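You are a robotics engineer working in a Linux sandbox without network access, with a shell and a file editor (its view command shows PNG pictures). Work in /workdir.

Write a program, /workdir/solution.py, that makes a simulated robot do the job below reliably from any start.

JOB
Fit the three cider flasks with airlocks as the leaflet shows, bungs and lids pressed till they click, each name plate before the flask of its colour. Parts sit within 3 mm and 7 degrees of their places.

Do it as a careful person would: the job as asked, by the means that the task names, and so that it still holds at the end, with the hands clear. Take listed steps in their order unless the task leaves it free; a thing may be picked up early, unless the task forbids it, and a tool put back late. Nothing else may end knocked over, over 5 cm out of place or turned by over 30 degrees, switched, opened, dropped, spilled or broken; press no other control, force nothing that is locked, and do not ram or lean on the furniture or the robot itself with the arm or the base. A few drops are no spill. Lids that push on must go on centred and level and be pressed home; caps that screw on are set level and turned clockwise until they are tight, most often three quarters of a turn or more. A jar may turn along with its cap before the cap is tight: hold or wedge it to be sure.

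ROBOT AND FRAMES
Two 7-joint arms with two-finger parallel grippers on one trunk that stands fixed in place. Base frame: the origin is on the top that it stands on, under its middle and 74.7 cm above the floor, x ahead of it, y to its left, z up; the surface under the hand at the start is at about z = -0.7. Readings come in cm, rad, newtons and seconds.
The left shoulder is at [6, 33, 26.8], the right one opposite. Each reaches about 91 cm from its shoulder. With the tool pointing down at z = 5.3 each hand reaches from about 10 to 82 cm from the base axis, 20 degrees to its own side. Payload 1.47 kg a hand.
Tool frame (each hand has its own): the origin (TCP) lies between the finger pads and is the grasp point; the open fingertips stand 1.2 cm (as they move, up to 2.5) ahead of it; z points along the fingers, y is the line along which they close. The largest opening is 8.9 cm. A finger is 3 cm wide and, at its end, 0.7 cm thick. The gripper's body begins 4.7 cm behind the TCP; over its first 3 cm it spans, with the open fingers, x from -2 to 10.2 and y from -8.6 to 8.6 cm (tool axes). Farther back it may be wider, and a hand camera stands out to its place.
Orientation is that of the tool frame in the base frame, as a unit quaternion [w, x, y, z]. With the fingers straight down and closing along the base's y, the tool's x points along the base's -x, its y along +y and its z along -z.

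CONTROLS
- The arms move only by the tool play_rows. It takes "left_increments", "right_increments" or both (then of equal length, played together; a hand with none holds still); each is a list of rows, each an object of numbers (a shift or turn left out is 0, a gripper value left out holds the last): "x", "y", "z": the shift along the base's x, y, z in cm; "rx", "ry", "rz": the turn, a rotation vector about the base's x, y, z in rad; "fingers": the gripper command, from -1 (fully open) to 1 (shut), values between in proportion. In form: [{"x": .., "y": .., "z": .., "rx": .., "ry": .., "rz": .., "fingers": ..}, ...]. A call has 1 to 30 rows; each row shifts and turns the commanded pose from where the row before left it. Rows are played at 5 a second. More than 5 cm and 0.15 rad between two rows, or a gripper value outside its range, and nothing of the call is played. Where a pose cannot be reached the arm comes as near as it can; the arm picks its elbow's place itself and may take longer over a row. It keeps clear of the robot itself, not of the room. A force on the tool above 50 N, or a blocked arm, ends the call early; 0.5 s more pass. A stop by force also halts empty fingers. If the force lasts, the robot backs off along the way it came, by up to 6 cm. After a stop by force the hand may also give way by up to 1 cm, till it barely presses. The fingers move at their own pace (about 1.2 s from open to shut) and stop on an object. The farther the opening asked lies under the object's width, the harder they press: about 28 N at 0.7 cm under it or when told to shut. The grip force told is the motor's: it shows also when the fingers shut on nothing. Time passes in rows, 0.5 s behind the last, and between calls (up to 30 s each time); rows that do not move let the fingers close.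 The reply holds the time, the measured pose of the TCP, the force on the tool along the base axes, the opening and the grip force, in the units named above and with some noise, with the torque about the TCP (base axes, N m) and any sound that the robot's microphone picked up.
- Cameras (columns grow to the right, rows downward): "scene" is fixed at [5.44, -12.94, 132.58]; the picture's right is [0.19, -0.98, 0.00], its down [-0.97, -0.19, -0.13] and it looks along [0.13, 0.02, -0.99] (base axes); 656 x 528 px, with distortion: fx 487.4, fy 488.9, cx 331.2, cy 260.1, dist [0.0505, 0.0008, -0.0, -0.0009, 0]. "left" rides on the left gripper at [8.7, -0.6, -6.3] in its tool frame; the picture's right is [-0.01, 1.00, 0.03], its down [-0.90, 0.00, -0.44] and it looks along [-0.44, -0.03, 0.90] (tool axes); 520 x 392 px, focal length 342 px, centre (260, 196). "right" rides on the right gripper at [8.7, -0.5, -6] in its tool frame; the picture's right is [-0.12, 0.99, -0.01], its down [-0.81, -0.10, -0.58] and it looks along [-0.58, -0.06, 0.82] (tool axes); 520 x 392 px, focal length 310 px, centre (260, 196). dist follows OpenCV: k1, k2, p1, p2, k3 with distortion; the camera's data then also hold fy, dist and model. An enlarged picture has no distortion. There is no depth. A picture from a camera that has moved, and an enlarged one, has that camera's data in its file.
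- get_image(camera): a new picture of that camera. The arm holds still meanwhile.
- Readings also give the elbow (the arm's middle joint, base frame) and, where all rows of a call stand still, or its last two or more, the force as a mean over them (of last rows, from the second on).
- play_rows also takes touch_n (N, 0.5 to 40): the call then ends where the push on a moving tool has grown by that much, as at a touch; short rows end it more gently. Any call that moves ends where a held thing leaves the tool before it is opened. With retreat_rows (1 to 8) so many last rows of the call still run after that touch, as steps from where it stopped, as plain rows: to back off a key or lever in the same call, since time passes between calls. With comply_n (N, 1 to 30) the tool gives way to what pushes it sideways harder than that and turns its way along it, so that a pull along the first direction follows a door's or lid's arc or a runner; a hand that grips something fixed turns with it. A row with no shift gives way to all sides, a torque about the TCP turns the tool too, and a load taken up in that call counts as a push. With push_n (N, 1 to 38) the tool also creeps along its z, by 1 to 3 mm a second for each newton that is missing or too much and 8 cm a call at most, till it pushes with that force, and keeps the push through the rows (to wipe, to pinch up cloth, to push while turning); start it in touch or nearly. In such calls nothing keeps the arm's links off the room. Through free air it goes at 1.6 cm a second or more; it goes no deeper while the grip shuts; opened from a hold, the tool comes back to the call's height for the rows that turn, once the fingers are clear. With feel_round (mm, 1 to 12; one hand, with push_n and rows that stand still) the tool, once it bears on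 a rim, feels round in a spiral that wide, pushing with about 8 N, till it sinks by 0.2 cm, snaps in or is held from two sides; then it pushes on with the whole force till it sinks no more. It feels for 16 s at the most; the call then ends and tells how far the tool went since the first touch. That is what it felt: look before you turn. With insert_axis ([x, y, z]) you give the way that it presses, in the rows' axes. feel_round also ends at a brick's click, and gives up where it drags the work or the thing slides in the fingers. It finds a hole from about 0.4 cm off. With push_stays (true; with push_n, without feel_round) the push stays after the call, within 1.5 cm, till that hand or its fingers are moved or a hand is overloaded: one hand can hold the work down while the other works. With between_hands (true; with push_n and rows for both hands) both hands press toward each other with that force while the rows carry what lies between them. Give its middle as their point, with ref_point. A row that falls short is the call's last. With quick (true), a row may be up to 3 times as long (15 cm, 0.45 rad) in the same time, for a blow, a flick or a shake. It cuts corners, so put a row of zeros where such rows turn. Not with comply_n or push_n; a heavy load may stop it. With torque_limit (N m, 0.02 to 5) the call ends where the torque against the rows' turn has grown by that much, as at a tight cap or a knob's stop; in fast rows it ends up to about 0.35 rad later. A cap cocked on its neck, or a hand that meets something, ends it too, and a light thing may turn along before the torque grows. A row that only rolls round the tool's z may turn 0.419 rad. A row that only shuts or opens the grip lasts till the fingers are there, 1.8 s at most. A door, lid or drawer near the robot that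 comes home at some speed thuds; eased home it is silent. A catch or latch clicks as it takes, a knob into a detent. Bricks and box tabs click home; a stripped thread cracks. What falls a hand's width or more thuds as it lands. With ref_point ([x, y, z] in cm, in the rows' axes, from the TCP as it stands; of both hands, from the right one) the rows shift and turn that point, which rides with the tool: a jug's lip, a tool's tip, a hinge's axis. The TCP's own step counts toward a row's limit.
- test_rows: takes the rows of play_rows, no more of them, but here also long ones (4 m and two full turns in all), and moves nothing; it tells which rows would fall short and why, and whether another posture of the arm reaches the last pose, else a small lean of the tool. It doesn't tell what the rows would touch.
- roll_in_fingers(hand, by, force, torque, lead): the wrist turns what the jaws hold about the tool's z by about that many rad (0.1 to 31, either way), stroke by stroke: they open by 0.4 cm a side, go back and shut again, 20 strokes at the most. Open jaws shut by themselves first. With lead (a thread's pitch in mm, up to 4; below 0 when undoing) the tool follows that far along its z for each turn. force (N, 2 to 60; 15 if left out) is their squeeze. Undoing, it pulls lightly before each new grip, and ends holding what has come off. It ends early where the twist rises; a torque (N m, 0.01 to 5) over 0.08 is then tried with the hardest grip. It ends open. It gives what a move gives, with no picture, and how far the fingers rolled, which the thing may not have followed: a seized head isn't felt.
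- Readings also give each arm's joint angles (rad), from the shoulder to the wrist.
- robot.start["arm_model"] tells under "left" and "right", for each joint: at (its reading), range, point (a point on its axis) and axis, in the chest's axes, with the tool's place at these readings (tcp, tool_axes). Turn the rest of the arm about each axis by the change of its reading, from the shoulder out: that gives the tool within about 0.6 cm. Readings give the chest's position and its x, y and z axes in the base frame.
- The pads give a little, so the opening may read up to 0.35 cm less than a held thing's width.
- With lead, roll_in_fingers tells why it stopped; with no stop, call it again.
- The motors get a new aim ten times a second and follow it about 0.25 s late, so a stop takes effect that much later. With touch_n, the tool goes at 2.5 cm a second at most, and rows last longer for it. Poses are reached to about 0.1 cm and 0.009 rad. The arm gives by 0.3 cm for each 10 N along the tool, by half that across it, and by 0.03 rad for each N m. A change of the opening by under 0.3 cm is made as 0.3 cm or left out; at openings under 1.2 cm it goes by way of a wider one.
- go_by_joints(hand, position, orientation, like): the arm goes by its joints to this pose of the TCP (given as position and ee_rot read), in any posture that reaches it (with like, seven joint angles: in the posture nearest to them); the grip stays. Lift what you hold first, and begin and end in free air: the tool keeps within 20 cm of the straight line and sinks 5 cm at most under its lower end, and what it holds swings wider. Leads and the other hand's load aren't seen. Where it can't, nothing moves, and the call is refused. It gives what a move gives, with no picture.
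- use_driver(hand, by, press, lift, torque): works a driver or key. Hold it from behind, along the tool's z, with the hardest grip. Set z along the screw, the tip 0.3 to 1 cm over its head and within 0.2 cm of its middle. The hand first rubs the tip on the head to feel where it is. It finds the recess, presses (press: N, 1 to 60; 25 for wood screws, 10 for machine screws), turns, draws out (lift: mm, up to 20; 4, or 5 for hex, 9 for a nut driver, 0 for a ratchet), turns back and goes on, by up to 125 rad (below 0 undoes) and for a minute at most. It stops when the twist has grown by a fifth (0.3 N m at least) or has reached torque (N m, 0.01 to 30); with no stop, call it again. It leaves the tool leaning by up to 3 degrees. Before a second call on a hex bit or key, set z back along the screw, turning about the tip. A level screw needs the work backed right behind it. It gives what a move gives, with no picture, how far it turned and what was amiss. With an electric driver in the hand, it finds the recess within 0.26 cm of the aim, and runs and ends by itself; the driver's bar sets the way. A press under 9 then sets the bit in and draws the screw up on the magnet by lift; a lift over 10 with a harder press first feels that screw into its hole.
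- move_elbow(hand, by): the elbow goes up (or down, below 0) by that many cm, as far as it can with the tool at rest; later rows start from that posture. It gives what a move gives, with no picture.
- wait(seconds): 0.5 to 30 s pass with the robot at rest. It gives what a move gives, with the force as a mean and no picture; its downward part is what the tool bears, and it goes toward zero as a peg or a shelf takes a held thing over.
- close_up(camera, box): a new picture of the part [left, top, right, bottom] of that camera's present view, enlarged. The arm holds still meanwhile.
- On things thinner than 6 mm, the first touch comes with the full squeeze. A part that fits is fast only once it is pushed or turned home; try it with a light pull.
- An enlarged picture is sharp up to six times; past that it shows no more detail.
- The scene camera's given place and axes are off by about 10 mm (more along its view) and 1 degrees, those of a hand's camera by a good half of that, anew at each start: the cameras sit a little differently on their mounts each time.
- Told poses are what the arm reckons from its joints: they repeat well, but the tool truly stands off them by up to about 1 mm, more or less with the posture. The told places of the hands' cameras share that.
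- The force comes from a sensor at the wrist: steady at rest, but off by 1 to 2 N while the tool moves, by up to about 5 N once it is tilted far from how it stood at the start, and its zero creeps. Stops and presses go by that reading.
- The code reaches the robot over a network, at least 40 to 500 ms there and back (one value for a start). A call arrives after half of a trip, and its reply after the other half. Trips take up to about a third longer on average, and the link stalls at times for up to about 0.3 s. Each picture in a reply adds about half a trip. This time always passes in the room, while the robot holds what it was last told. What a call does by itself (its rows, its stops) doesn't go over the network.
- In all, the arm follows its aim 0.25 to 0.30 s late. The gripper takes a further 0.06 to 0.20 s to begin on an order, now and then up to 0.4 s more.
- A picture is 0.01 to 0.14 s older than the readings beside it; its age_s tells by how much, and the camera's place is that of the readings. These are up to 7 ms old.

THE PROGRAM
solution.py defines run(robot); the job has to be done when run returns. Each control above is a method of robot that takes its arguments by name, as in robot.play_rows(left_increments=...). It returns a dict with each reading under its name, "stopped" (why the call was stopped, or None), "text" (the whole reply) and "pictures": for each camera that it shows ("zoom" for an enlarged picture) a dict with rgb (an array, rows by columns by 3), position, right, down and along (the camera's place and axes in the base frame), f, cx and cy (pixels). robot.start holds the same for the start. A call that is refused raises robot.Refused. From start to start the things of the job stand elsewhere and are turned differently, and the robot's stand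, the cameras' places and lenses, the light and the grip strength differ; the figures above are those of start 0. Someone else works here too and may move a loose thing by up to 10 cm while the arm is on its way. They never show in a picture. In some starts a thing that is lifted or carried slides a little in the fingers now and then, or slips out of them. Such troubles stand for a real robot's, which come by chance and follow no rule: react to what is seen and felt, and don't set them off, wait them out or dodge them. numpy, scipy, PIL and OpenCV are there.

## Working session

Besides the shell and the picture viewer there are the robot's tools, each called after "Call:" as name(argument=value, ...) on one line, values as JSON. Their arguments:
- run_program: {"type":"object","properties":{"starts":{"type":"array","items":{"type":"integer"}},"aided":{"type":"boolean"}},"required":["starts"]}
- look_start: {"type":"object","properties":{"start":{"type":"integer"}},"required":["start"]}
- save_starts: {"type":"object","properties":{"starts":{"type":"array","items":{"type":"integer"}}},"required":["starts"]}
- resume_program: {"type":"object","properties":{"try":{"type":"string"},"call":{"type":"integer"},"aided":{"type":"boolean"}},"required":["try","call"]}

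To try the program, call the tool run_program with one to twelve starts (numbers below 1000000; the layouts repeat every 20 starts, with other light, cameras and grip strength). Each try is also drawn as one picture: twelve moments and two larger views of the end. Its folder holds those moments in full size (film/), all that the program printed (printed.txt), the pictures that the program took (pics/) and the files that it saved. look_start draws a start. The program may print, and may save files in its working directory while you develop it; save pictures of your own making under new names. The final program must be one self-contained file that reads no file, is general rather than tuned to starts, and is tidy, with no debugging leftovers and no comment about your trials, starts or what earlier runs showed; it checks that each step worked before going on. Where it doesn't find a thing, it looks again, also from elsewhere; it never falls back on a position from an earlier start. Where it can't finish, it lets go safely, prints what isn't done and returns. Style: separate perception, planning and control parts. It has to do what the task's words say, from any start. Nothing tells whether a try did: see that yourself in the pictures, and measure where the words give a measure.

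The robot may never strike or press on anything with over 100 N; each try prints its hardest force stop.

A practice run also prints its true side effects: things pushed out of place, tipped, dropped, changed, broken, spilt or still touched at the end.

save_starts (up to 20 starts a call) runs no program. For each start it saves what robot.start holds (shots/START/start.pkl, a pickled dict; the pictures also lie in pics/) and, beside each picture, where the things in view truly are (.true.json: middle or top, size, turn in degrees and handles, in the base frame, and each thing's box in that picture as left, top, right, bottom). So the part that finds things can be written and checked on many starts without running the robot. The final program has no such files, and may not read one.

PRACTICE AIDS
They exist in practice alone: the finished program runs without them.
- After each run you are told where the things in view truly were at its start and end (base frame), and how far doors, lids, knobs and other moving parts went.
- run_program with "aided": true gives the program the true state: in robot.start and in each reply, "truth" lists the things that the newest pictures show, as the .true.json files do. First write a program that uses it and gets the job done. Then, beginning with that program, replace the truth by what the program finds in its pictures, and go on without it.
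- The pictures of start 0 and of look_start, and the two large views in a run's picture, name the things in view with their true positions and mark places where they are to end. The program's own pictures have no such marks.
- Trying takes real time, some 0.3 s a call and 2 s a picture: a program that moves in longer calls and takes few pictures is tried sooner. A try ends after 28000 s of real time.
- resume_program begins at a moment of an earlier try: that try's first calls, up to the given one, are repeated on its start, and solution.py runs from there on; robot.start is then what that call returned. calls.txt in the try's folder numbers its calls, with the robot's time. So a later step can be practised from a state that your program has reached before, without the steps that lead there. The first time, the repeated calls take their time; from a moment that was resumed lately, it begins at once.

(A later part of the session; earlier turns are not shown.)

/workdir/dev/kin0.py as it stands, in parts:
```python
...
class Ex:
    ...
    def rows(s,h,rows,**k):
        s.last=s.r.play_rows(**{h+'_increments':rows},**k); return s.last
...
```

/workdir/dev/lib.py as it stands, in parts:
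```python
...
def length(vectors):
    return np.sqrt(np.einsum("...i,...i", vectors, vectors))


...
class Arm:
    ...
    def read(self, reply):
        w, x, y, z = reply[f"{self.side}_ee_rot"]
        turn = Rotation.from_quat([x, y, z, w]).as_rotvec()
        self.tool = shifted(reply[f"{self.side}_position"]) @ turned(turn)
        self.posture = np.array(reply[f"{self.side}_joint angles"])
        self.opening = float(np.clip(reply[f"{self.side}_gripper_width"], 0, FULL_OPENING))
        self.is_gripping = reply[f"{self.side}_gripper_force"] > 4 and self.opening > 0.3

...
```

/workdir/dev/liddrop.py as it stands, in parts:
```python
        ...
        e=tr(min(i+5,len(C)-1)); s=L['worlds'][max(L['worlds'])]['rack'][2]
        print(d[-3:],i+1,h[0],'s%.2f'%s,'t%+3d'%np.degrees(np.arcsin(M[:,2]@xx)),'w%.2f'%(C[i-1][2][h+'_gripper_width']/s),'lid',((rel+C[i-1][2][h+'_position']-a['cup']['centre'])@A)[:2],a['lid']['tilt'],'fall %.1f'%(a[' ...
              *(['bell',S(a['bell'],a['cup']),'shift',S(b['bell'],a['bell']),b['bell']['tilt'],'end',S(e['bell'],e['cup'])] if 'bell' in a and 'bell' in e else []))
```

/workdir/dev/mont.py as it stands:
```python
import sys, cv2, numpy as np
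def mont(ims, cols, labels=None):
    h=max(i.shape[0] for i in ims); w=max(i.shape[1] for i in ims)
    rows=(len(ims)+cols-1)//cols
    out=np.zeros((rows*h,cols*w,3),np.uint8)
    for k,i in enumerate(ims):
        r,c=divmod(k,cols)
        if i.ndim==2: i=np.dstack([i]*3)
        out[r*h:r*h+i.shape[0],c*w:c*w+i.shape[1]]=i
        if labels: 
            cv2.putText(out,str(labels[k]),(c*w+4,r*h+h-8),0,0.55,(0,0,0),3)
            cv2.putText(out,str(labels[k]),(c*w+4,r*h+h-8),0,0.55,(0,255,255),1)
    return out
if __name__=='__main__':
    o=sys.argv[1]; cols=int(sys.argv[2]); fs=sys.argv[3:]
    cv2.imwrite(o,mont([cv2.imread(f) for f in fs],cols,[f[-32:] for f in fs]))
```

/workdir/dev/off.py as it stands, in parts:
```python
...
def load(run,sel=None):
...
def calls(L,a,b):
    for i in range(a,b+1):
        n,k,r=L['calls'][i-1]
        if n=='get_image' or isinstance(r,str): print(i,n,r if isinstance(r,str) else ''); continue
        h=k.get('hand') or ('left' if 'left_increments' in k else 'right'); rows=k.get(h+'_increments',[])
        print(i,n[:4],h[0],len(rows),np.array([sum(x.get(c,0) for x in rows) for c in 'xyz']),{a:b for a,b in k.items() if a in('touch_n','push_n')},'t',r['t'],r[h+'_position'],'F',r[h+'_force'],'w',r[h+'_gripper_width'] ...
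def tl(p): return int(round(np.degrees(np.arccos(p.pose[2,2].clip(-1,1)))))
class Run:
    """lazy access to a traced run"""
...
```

```bash
cd /workdir/dev; cat x_drop.py | cut -c1-240; cat prep.py | cut -c1-240; python liddrop.py 03 04 | grep -v "shift \[[+-]0.[01][0-9] [+-]0.[01][0-9]\]\|fall ...$"; ls ../runs | tail -32 | head -16 | tr '\n' ' '
```

```text
def run(robot):
    import sys,io,contextlib; sys.path.insert(0,'/workdir/dev')
    from rec import Rec, watchdog
    import trace_dev
    watchdog(900); robot=Rec(robot); G=dict(globals()); G['Driver']=type('D',(Driver,),{}); trace_dev.install(G,robot)
    np.set_printoptions(formatter={'float':lambda x:'%+.2f'%x})
    job=Job(robot); job.scout.survey(); d,w=job.driver,job.world; arm=d.arms[0]
    i=min(range(3),key=lambda i:length(w.seat(LID,i).middle-arm.tool[:3,3])); seat=w.seat(LID,i)
    T=lambda:{t['name'].split()[-1]:t for t in robot.last.get('truth') or [] if length((t['centre']-seat.middle)[:2])<3.5 and t['centre'][2]>12}
    def show(): return ' '.join(f"{k}{np.round(np.subtract(T()[k]['centre'],(35,10.2,0)),1).tolist()[:2+(k=='lid')]}/{T()[k]['tilt']}" for k in ('bell','lid','cup') if k in T()).replace(',','').replace('0.0','0')
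    d.move(arm,shifted(.6*Z)@arm.tool); d.look(arm); d.play(arm,[{}])
    arm.load=replace(seat,pose=inverse(arm.tool)@shifted(T()['lid']['centre']-seat.middle)@seat.pose)
    def aim():
        view=d.look(arm); held=find_held(replace(arm.load,pose=view.tool@arm.load.pose),view); arm.load=replace(held,pose=inverse(view.tool)@held.pose)
        return rack_offset(view,w,held)@seat.pose@inverse(arm.load.pose)
    def centre(goal):
        for n in range(14):
            e=carried(goal,arm.load.pose[:3,3])-carried(arm.tool,arm.load.pose[:3,3])
            if length(e[:2])<.02+.002*n and abs(e[2])<.1: break
            d.play(arm,[dict(zip('xyz',(.5*e+.04*(-1)**(n//2)*Z).tolist()))])
        return n,-e
    def sweep(goal):
        d.move(arm,shifted(1.05*Z)@goal,.5); a=np.arange(14)*np.pi/6; r=.92
        P=np.array([(0,0),(r/2,0),*np.c_[r*np.cos(a),r*np.sin(a)],(r/2,0),(0,0)]); d.play(arm,[dict(x=float(x),y=float(y)) for x,y in np.diff(P,axis=0)])
    try:
        goal=aim()
        for o in TRIALS:
            g=shifted((*o,H))@goal; d.move(arm,g,.4); n,e=centre(g); print(o,n,e,show(),end=' -> ')
            load,arm.load=arm.load,None; op=arm.opening; d.set_fingers(arm,op+.8); print(show(),end=' -> ')
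            d.move(arm,shifted(.05*Z)@goal,.4); d.set_fingers(arm,3.0); arm.load=load; print(show(),arm.opening,flush=True)
            d.move(arm,shifted(1.05*Z)@goal,.4)
            b=T().get('bell')
            if not b or length(np.subtract(b['centre'],T()['cup']['centre'])[:2])>.15: sweep(goal)
            d.move(arm,shifted(2.4*Z)@goal,.5); goal=aim()
        g=shifted((0,0,H))@goal; d.move(arm,g,.4); n,e=centre(g); print(n,e,show(),end=' -> '); arm.load=None; d.set_fingers(arm,5.2); print(show())
        d.move(arm,shifted((.15,.1,2.6))@goal); d.set_fingers(arm,1.5); print(show()); d.sink(arm,shifted(Z)@goal,4); print(show(),arm.tool[:3,3]); d.sink(arm,arm.tool,40); print(show(),arm.tool[:3,3]); d.move(arm,shifted(3*Z)@arm.tool); pr
    finally: robot.save()
H=.9
TRIALS=[(0,0),(.06,0),(-.06,0),(0,.06),(0,-.06),(0,0),(.12,0),(-.12,0),(0,.12),(0,-.12)]
"""python dev/prep.py RUN CALL [N]: prepares a resume with the logged world; it stops after N more parts are fitted"""
import sys,glob,pickle
L=pickle.load(open(glob.glob(f'/workdir/runs/{sys.argv[1]}*')[0]+'/log.pkl','rb')); c=int(sys.argv[2]); W=L['worlds'] or {}; k=max([k for k in W if k<=c],default=None)
pickle.dump(dict(start=L['start'],call=c,world=W.get(k),more=int((sys.argv+[99])[3])),open('/workdir/tmp/resume.pkl','wb')); print('world from call',k)
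117 478 r s0.97 t-14 w4.19 lid [+0.18 -0.02] 2 fall 0.1 bell [+0.49 +0.08] shift [-0.20 -0.03] 0 end [+0.39 +0.07]
033_start114 033_start117 033_start118 033_start119 034_start113 035_start113 036_start113 037_start113 038_start113 039_start120 039_start122 039_start128 040_start16 041_start125 042_start121 042_start129 Traceback (most recent call last):
  File "/workdir/dev/liddrop.py", line 21, in <module>
    e=tr(min(i+5,len(C)-1)); s=L['worlds'][max(L['worlds'])]['rack'][2]
                                           ~~~^^^^^^^^^^^^^
ValueError: max() iterable argument is empty
```

```bash
cd /workdir/dev; cat > t1.py <<'E'
from off import *
R=Run(sys.argv[1]); C=R.L['calls']
for i in range(int(sys.argv[2])-1,int(sys.argv[3])):
    n,k,r=C[i]
    if n!='play_rows': continue
    h='left' if 'left_increments' in k else 'right'; p=np.array(r[h+'_position'])
    T={t['name'].split()[-1]:t for t in r.get('truth') or [] if length((t['centre']-p)[:2])<4 and t['centre'][2]>12}
    print(i+1,r['t'],p,'F',r[h+'_force'],'w',r[h+'_gripper_width'],*['%s %s/%s/%d'%(n,t['centre'],t['tilt'],t['yaw']) for n,t in T.items() if n!='bung'],r.get('heard',''))
E
python t1.py 045_start137 558 566; python t1.py 045_start137 592 600;  python t1.py 045_start138 423 430
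```

```text
559 1059.9 [ 34.44 -19.6   28.39] F [-0.5, 0.2, 0.2] w 4.33 cup [34.6, -19.6, 19.2]/0/37 bell [34.7, -19.8, 21.5]/0/31 lid [34.5, -19.6, 25.8]/0/-149 
560 1062.0 [ 34.54 -19.59  26.31] F [-0.4, 0.3, 0.6] w 4.33 cup [34.6, -19.6, 19.2]/0/37 bell [34.7, -19.8, 21.5]/0/31 lid [34.6, -19.5, 23.8]/0/-149 
561 1063.7 [ 34.54 -19.6   26.29] F [-0.5, 0.1, 0.4] w 5.0 cup [34.6, -19.6, 19.2]/0/37 bell [34.7, -19.8, 21.5]/0/31 lid [34.6, -19.5, 23.1]/0/-147 
562 1064.7 [ 34.55 -19.56  27.95] F [-0.7, 0.5, 0.4] w 5.0 cup [34.6, -19.6, 19.2]/0/37 bell [34.7, -19.8, 21.5]/0/31 lid [34.6, -19.5, 23.1]/0/-147 
563 1066.6 [ 34.56 -19.55  27.94] F [-0.7, 0.5, 0.3] w 1.51 cup [34.6, -19.6, 19.2]/0/37 bell [34.7, -19.8, 21.5]/0/31 lid [34.6, -19.5, 23.1]/0/-147 
564 1067.6 [ 34.52 -19.66  27.9 ] F [-0.6, 0.0, 0.2] w 1.51 cup [34.6, -19.6, 19.2]/0/37 bell [34.7, -19.8, 21.5]/0/31 lid [34.6, -19.5, 23.1]/0/-147 
565 1071.7 [ 34.65 -19.68  26.71] F [0.0, -0.1, 4.1] w 1.11 cup [34.6, -19.5, 19.2]/0/37 bell [34.7, -19.8, 21.5]/0/31 lid [34.6, -19.5, 23.0]/0/-147 snap
566 1073.2 [ 34.28 -19.61  27.75] F [-0.4, 0.3, -0.4] w 1.51 cup [34.6, -19.5, 19.2]/0/37 bell [34.7, -19.8, 21.5]/0/30 lid [34.6, -19.5, 23.0]/0/-147 
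592 1114.3 [32.4  -7.6  27.12] F [-0.3, 0.5, 0.4] w 3.84 cup [32.5, -7.5, 19.2]/0/-98 bell [32.5, -7.5, 21.5]/0/55 lid [32.5, -7.6, 23.7]/0/-9 
593 1115.3 [32.39 -7.6  27.12] F [-0.4, 0.6, 0.4] w 3.84 cup [32.5, -7.5, 19.2]/0/-98 bell [32.5, -7.5, 21.5]/0/55 lid [32.5, -7.6, 23.7]/0/-9 
594 1116.4 [32.39 -7.59 27.12] F [-0.3, 0.6, 0.4] w 3.84 cup [32.5, -7.5, 19.2]/0/-98 bell [32.5, -7.5, 21.5]/0/55 lid [32.5, -7.5, 23.7]/0/-9 
595 1118.0 [32.35 -7.45 27.11] F [-0.5, 0.0, 0.2] w 4.91 cup [32.5, -7.5, 19.2]/0/-97 bell [32.3, -7.2, 21.5]/0/55 lid [32.5, -7.5, 23.1]/0/-7 
596 1119.1 [32.36 -7.56 28.16] F [-0.3, 0.4, 0.3] w 4.91 cup [32.5, -7.5, 19.2]/0/-97 bell [32.3, -7.2, 21.5]/0/55 lid [32.5, -7.5, 23.1]/0/-7 
597 1121.0 [32.37 -7.56 28.15] F [-0.6, 0.6, 0.2] w 1.51 cup [32.5, -7.5, 19.2]/0/-97 bell [32.3, -7.2, 21.5]/0/55 lid [32.5, -7.5, 23.1]/0/-7 
598 1122.0 [31.78 -8.07 28.14] F [-0.4, 0.5, 0.3] w 1.51 cup [32.5, -7.5, 19.2]/0/-97 bell [32.3, -7.2, 21.5]/0/55 lid [32.5, -7.5, 23.1]/0/-7 
599 1126.0 [32.05 -7.86 26.87] F [0.0, 0.4, 1.8] w 1.51 cup [32.5, -7.5, 19.2]/0/-98 bell [32.3, -7.2, 21.5]/1/56 lid [32.5, -7.5, 23.0]/0/-7 snap
600 1127.0 [31.76 -8.1  28.13] F [-0.1, 0.5, 0.3] w 1.47 cup [32.5, -7.5, 19.2]/0/-97 bell [32.3, -7.2, 21.5]/0/56 lid [32.5, -7.5, 23.0]/0/-7 
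423 672.5 [ 36.45 -10.73  26.53] F [0.1, 0.2, -0.1] w 4.16 cup [36.5, -10.6, 19.5]/0/-54 bell [36.4, -10.6, 21.8]/0/-85 lid [36.5, -10.7, 24.0]/0/7 
424 673.2 [ 36.45 -10.69  26.42] F [0.2, 0.2, -0.1] w 4.16 cup [36.5, -10.6, 19.5]/0/-54 bell [36.4, -10.6, 21.8]/0/-85 lid [36.5, -10.7, 23.9]/0/7 
425 674.6 [ 36.53 -10.64  26.41] F [0.2, 0.2, 0.2] w 4.84 cup [36.5, -10.6, 19.5]/0/-54 bell [36.6, -10.6, 21.8]/0/-85 lid [36.4, -10.6, 23.4]/0/8 
426 675.6 [ 36.42 -10.61  28.27] F [0.3, 0.2, 0.0] w 4.84 cup [36.5, -10.6, 19.5]/0/-54 bell [36.6, -10.6, 21.8]/0/-85 lid [36.4, -10.6, 23.4]/0/8 
427 677.2 [ 36.42 -10.61  28.28] F [0.4, 0.2, 0.0] w 1.44 cup [36.5, -10.6, 19.5]/0/-54 bell [36.6, -10.6, 21.8]/0/-85 lid [36.4, -10.6, 23.4]/0/8 
428 678.0 [ 36.4  -10.7   28.27] F [0.4, 0.1, -0.1] w 1.44 cup [36.5, -10.6, 19.5]/0/-54 bell [36.6, -10.6, 21.8]/0/-85 lid [36.4, -10.6, 23.4]/0/8 
429 681.9 [ 36.47 -10.68  27.  ] F [-0.5, 1.2, 2.9] w 1.44 cup [36.4, -10.6, 19.5]/0/-54 bell [36.6, -10.6, 21.8]/0/-85 lid [36.5, -10.6, 23.3]/0/8 snap
430 682.9 [ 36.34 -10.72  28.21] F [0.4, 0.3, 0.0] w 1.44 cup [36.4, -10.6, 19.5]/0/-54 bell [36.6, -10.6, 21.8]/0/-85 lid [36.4, -10.6, 23.3]/0/8 
```

```bash
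cd /workdir/dev; cat > release.py <<'E'
"""tool motion while a centred part is let go, against the bell's true shift"""
from off import *
np.set_printoptions(formatter={'float':lambda x:'%+.2f'%x}); rows=[]
for run in sys.argv[1:]:
  for d in sorted(glob.glob(f'/workdir/runs/{run}*/log.pkl')):
    C=pickle.load(open(d,'rb'))['calls']
    for i,(n,k,r) in enumerate(C):
        if n!='play_rows' or not isinstance(r,dict) or not isinstance(C[i-1][2],dict) or C[i-1][0]!=n: continue
        h='left' if 'left_increments' in k else 'right'
        if 'fingers' not in k[h+'_increments'][-1]: continue
        p=np.array(r[h+'_position'])
        def tr(j): return {t['name'].split()[-1]:t for t in C[j][2].get('truth') or [] if length((t['centre']-p)[:2])<3 and t['centre'][2]>12}
        a,b=tr(i-1),tr(i)
        if not {'lid','cup','bell'}<=set(a) or C[i-1][2][h+'_gripper_force']<5 or r[h+'_gripper_force']>5: continue
        m=p-C[i-1][2][h+'_position']; s=np.subtract(b['bell']['centre'],a['bell']['centre'])[:2]
        rows.append((length(m[:2]),length(s),d.split('start')[1][:3],i+1,m,s,np.int32(np.round(1000*np.subtract(r[h+'_joint angles'],C[i-1][2][h+'_joint angles']))),'fall %.1f'%(a['lid']['centre'][2]-b['lid']['centre'][2])))
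rows.sort(key=lambda r:-r[0])
for r in rows:
    if r[0]>.06 or r[1]>.15: print(*r[2:])
M=np.array([r[:2] for r in rows])
for lo,hi in((0,.03),(.03,.06),(.06,.09),(.09,1)): m=(M[:,0]>=lo)&(M[:,0]<hi); print(lo,m.sum(),'rms shift %.3f'%np.sqrt((M[m,1]**2).mean()))
E
python release.py 039 04; cat > t1.py <<'E'
from off import *
R=Run(sys.argv[1]); C=R.L['calls']
for i in range(int(sys.argv[2])-1,int(sys.argv[3])):
    n,k,r=C[i]; h='left' if 'left_increments' in k else 'right'
    print(i+1,r['t'],np.array([sum(x.get(c,0) for x in k[h+'_increments']) for c in 'xyz']),r[h+'_position'],np.int32(np.round(1000*np.subtract(r[h+'_joint angles'],C[int(sys.argv[2])-1][2][h+'_joint angles']))))
E
python t1.py 045_start137 588 595; python t1.py 045_start138 415 425
```

```text
137 595 [-0.04 +0.14 -0.01] [-0.20 +0.30] [ 1  1  2 -2  1  0  1] fall 0.6
129 525 [-0.01 +0.11 +0.02] [+0.00 +0.10] [ 0  2  1 -1  0 -2  1] fall 0.9
138 425 [+0.08 +0.05 -0.01] [+0.20 +0.00] [-1 -2  0  2  0  0 -2] fall 0.5
124 499 [-0.01 +0.09 -0.03] [+0.00 +0.00] [2 2 2 0 1 0 2] fall 0.7
127 444 [-0.01 -0.08 -0.02] [+0.00 +0.00] [-1  0  0  2  0  0 -2] fall 0.9
138 387 [-0.04 -0.07 -0.02] [+0.00 +0.00] [-2 -3 -2  1 -1  0 -2] fall 0.4
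128 479 [-0.07 -0.03 -0.03] [+0.00 +0.00] [ 0 -2  2  2  0  0  2] fall 0.5
123 379 [-0.01 -0.01 +0.01] [+0.00 -0.20] [0 0 0 0 0 0 0] fall 0.8
138 459 [-0.01 -0.01 -0.01] [-0.10 -0.20] [ 0  0  0  0  0  0 -5] fall 0.5
126 419 [+0.01 +0.00 +0.00] [+0.20 +0.30] [0 0 0 0 0 0 0] fall 0.9
121 456 [+0.00 +0.00 +0.00] [+0.10 -0.20] [ 0  0  0  0  0 -1  0] fall 0.9
0 45 rms shift 0.092
0.03 5 rms shift 0.000
0.06 3 rms shift 0.000
0.09 4 rms shift 0.212
588 1109.1 [ 0.04 -0.1  -0.01] [32.48, -7.56, 29.21] [0 0 0 0 0 0 0]
589 1111.1 [-0.09  0.01 -2.08] [32.43, -7.61, 27.12] [ -3   2   5  59  -7 -63  -1]
590 1112.2 [-0.02  0.03  0.04] [32.4, -7.61, 27.11] [ -3   2   5  59  -7 -63  -1]
591 1113.2 [-0.01  0.03  0.05] [32.34, -7.46, 27.22] [ -2   3   7  56  -6 -59   2]
592 1114.3 [ 0.02 -0.05 -0.09] [32.4, -7.6, 27.12] [ -3   2   5  59  -7 -63  -1]
593 1115.3 [-0.01  0.02 -0.04] [32.39, -7.6, 27.12] [ -3   2   5  59  -7 -63  -1]
594 1116.4 [-0.    0.02  0.04] [32.39, -7.59, 27.12] [ -3   2   5  59  -7 -63  -1]
595 1118.0 [0 0 0] [32.35, -7.45, 27.11] [ -2   3   7  57  -6 -63   0]
415 665.1 [ 0.06 -0.01 -0.01] [36.34, -10.73, 28.53] [0 0 0 0 0 0 0]
416 666.9 [ 0.12  0.09 -2.01] [36.51, -10.66, 26.48] [ -4   1   2  57  -4 -64   0]
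417 667.7 [-0.02  0.01  0.06] [36.5, -10.62, 26.58] [ -4   1   2  54  -4 -61   0]
418 668.5 [-0.02 -0.01  0.01] [36.51, -10.62, 26.58] [ -4   1   2  54  -4 -61   0]
419 669.3 [-0.02 -0.01 -0.07] [36.46, -10.72, 26.46] [ -4   3   2  56  -4 -64   2]
420 670.1 [ 0.    0.04 -0.01] [36.52, -10.64, 26.49] [ -4   1   2  57  -4 -64   0]
421 670.9 [-0.03  0.    0.05] [36.42, -10.59, 26.58] [ -4  -2   2  59  -4 -62   0]
422 671.7 [ 0.02 -0.02  0.01] [36.43, -10.59, 26.57] [ -4  -2   2  59  -4 -62   0]
423 672.5 [ 0.02 -0.03 -0.07] [36.45, -10.73, 26.53] [ -4   3   2  54  -4 -62   2]
424 673.2 [ 0.01  0.04 -0.05] [36.45, -10.69, 26.42] [ -4   3   2  57  -4 -66   2]
425 674.6 [0 0 0] [36.53, -10.64, 26.41] [ -5   1   2  59  -4 -66   0]
```

```bash
cd /workdir/runs; for r in 036 037 038; do echo $r; grep -- "->.*->" ${r}_*/printed.txt | sed 's/ cup/ c/g; s/bell/b/g; s/ lid/ l/g; s#/0##g' | cut -c1-170; done; grep -h "^H=" 03[678]*/solution.py; ls 038*/ | head
```

```text
036
(0, 0) 10 [-0.01 -0.01 +0.09] b[0 0.1] l[0 0 26.2] c[0 0] -> b[0 0.1] l[0 0 25.5] c[0 0] -> b[0 0.2] l[0 0 25.5] c[0 0] 4.55
(0, 0) 12 [-0.04 -0.01 -0.05] b[0 0] l[0 0 26.0]/1 c[0 0] -> b[0 0] l[0 0 25.5] c[0 0] -> b[0 0] l[0 0 25.5] c[0 0] 4.45
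(0.06, 0) 2 [-0.02 -0.02 +0.10] b[0 0] l[0.1 0 26.2] c[0 0] -> b[0.1 0] l[0 0 25.5] c[0 0] -> b[0.1 0] l[0 0 25.5] c[0 0] 4.39
(0, 0) 0 [+0.01 +0.00 -0.01] b[0.1 0] l[0.1 0 26.1] c[0 0] -> b[0.1 0] l[0 0 25.5] c[0 0] -> b[0.1 0] l[0 0 25.5] c[0 0] 4.32
(-0.06, 0) 2 [-0.01 +0.00 +0.03] b[0.1 0] l[0 0 26.1] c[0 0] -> b[0.1 0] l[0 0 25.5] c[0 0] -> b[0.1 0] l[0 0 25.5] c[0 0] 4.09
(0, 0) 1 [+0.01 +0.02 +0.04] b[0.1 0] l[0 0 26.1] c[0 0] -> b[0.1 0] l[0 0 25.5] c[0 0] -> b[0.1 0] l[0 0 25.5] c[0 0] 4.03
(0, 0.06) 13 [-0.01 -0.05 -0.02] b[0.1 0] l[0 0.1 26.1] c[0 0] -> b[0.1 0] l[0 0 25.5] c[0 0] -> b[0.1 0.1] l[0.1 0 25.5] c[0.1 0] 4.09
037
(0.12, 0) 0 [+0.00 -0.01 +0.05] b[0 0.1] l[0.1 0 26.1] c[0 0] -> b[0.2 0.2] l[0.1 0 25.5] c[0 0] -> b[0.2 0.2] l[0 0 25.5] c[0 0] 4.61
(-0.12, 0) 3 [+0.01 +0.00 +0.01] b[0 0] l[-0.1 0 26.1] c[0 0] -> b[-0.1 0] l[0 0 25.5] c[0 0] -> b[-0.1 0] l[0 0 25.5] c[0 0] 4.64
(0, 0.12) 5 [-0.01 -0.01 +0.04] b[-0.1 0.1]/1 l[0.1 0.1 25.5] c[0 0.1]/1 -> b[-0.2 0] l[0 0.1 25.5] c[0 0] -> b[-0.2 0] l[0.1 0 25.5] c[0 0] 4.48
(0, -0.12) 6 [-0.00 -0.03 +0.08] b[0 0.1] l[0 -0.1 26.1] c[0 0] -> b[0 0.1] l[0 0 25.5] c[0 0] -> b[0 0.1] l[0 0.1 25.5] c[0 0] 4.48
(0.09, 0.09) 9 [+0.01 +0.01 -0.01] b[0.3 0.2]/10 l[0.2 0.2 26.1] c[0.1 0] -> b[0.1 0]/17 l[0 0 25.6]/3 c[0 0] -> b[0.1 0.1]/15 l[0 0 25.6]/3 c[0 0] 4.55
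(-0.09, -0.09) 0 [+0.01 +0.00 +0.02] b[0.1 0.1] l[0 0 26.1]/3 c[0 0] -> b[0.1 0.1] l[0.1 0 25.5] c[0 0] -> b[0.1 0.1] l[0.1 0 25.5] c[0 0] 4.48
038
(0, 0) 6 [+0.02 -0.01 +0.05] b[0 0.1] l[0 0 26.4] c[0 0] -> b[0.1 0.1] l[0 0 25.5] c[0 0] -> b[0.1 0.1] l[0 0 25.5] c[0 0] 4.61
(0.06, 0) 0 [-0.00 -0.01 -0.05] b[0.1 0.1] l[0.1 -0.1 26.3] c[0 0] -> b[0.2 0.1] l[0 0 25.5] c[0 0] -> b[0.2 0.1] l[0 0 25.5] c[0 0] 4.61
(-0.06, 0) 4 [+0.02 -0.00 -0.09] b[0 0] l[0 0 26.3] c[0 0] -> b[0 0] l[0 0 25.5] c[0 0] -> b[0 0] l[0 0 25.5] c[0 0] 4.52
(0, 0.06) 6 [-0.03 +0.00 -0.00] b[0 0] l[0 0 26.4] c[0 0] -> b[0 0.1] l[0 0 25.5] c[0 0] -> b[0 0.1] l[0 0 25.5] c[0 0] 4.48
(0, -0.06) 12 [+0.01 +0.02 -0.07] b[0 0.1] l[0 -0.1 26.3] c[0 0] -> b[0 0.1] l[0 0 25.5] c[0 0] -> b[0 0.1] l[0 0 25.5] c[0 0] 4.45
(0, 0) 5 [+0.00 -0.02 +0.03] b[0 0.1] l[0 0 26.4] c[0 0] -> b[0 0.1] l[0 -0.1 25.5] c[0 0] -> b[0 0.1] l[0 0 25.5] c[0 0] 4.03
(0.12, 0) 13 [-0.04 +0.05 +0.03] b[0 0.1] l[0.1 0 26.4] c[0 0] -> b[0 0.1] l[0 0 25.5] c[0 0] -> b[0 0.1] l[0 0 25.5] c[0 0] 4.09
(-0.12, 0) 0 [+0.01 -0.01 -0.00] b[0 0.1] l[-0.1 0 26.4] c[0 0] -> b[-0.1 0.1] l[0 0 25.5] c[0 0] -> b[-0.1 0.1] l[0 0 25.5] c[0 0] 4.03
(0, 0.12) 9 [+0.03 -0.01 +0.00] b[-0.1 0.1] l[0.1 0.1 26.4] c[0 0] -> b[0 0.2] l[0 0 25.5] c[0 0] -> b[-0.1 0.2] l[0 0 25.5] c[0 0] 4.03
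(0, -0.12) 13 [-0.00 +0.11 -0.03] b[0 0] l[0 -0.2 26.4] c[0 0] -> b[0 -0.1] l[0 0 25.5] c[0 0] -> b[0 -0.1] l[0 0 25.5] c[0 0] 4.09
H=.6
H=.6
H=.9
calls.txt
film
film.png
log.pkl
pics
printed.txt
solution.py
watchdog.txt
```

```bash
cd /workdir; ls; wc -l src/*; grep -n "def centre" -A48 src/40_control.py
```

```text
data
dev
pics
runs
shots
solution.py
src
start0
tmp
    98 src/00_head.py
   297 src/10_models.py
   204 src/15_robot.py
   266 src/20_perception.py
   194 src/25_finding.py
   250 src/27_parts.py
   116 src/28_near.py
   500 src/30_planning.py
   595 src/40_control.py
  2520 total
75:    def centre(self, arm, goal):
76-        """Nudges the tool about a pose until the held part stands right on its place.
77-
78-        The joints take their aims in steps, so that each move ends a little off, and each in another way.
79-        """
80-        nudges = np.zeros((20, 3))
81-        for count in range(len(nudges)):
82-            error = carried(goal, arm.load.middle) - carried(arm.tool, arm.load.middle)
83-            is_there = length(error[:2]) < 0.025 + 0.003 * count and abs(error[2]) < 0.1
84-            is_held_up = length(nudges.sum(axis=0)) > 0.35
85-            if is_there or is_held_up:
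86-                break
87-            nudges[count] = 0.5 * error + 0.04 * (-1) ** (count // 2) * Z
88-            self.play(arm, [dict(zip("xyz", nudges[count].tolist()))])
89-
90-    def arrive(self, arm, goal, gently=False, play=0.25):
91-        """Takes the tool through free air to a pose, and makes sure that it gets there."""
92-        for _ in range(3):
93-            unhindered = self.move(arm, goal, 0.5, touch_n=TOUCH) if gently else self.move(arm, goal)
94-            shift, turn = difference(arm.tool, goal)
95-            if length(shift) < play and length(turn) < 0.12 * play:
96-                return
97-            if not unhindered:
98-                break
99-        raise Setback(f"the {arm.side} hand is held up {length(shift):.1f} cm from its aim")
100-
101-    def reach(self, arm, goal, gently=False):
102-        """The same on the way down to a part or a place, noting the way back."""
103-        arm.way_back.append(arm.tool)
104-        self.arrive(arm, goal, gently)
105-
106-    def back_out(self, arm, keep=0):
107-        """Retraces the way by which the hand has come down, but for its first so many legs."""
108-        for goal in arm.way_back[keep:][::-1]:
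109-            self.arrive(arm, goal, play=0.8)
110-            arm.way_back.pop()
111-
112-    def sink(self, arm, goal, force):
113-        """Goes straight down past the level of a pose until a force is met. Returns how far above it the tool ends.
114-
115-        If the force is not met, what the arm has not followed of the move is taken back.
116-        """
117-        aim = at_level(arm.tool, goal[2, 3] - 0.4 - force / LEAST_STIFFNESS)
118-        if self.move(arm, aim, 0.25, touch_n=force):
119-            self.play(arm, [{"z": (arm.tool[2, 3] - aim[2, 3]).item() / 3}] * 3)
120-        return arm.tool[2, 3] - goal[2, 3]
121-
122-    def swing(self, arm, posture):
123-        arm.trail.append(arm.posture)
```

```bash
cd /workdir; grep -n "let_go" src/*.py
```

```text
src/10_models.py:251:    let_go: float = 0.0  # how far above its place the fingers leave it
src/10_models.py:285:            squeeze=0.7, press=0, tilts=(90, 180), let_go=0.7)
src/10_models.py:292:           squeeze=1.5, press=40, tilts=(107, 180), clicks=True, let_go=0.65)
src/30_planning.py:436:        transfer = self.transfer(shifted(seat.shape.let_go * Z) @ spun(seat))
src/30_planning.py:441:        poses = shifted(seat.shape.let_go * Z) @ spun(seat)
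src/40_control.py:393:        self.let_go()
src/40_control.py:399:    def let_go(self):
src/40_control.py:412:        self.let_go()
src/40_control.py:427:        if kind.let_go:
src/40_control.py:467:            self.let_go()
src/40_control.py:502:        if not (self.kind.let_go or has_clicked()):
src/40_control.py:504:        self.let_go()
```

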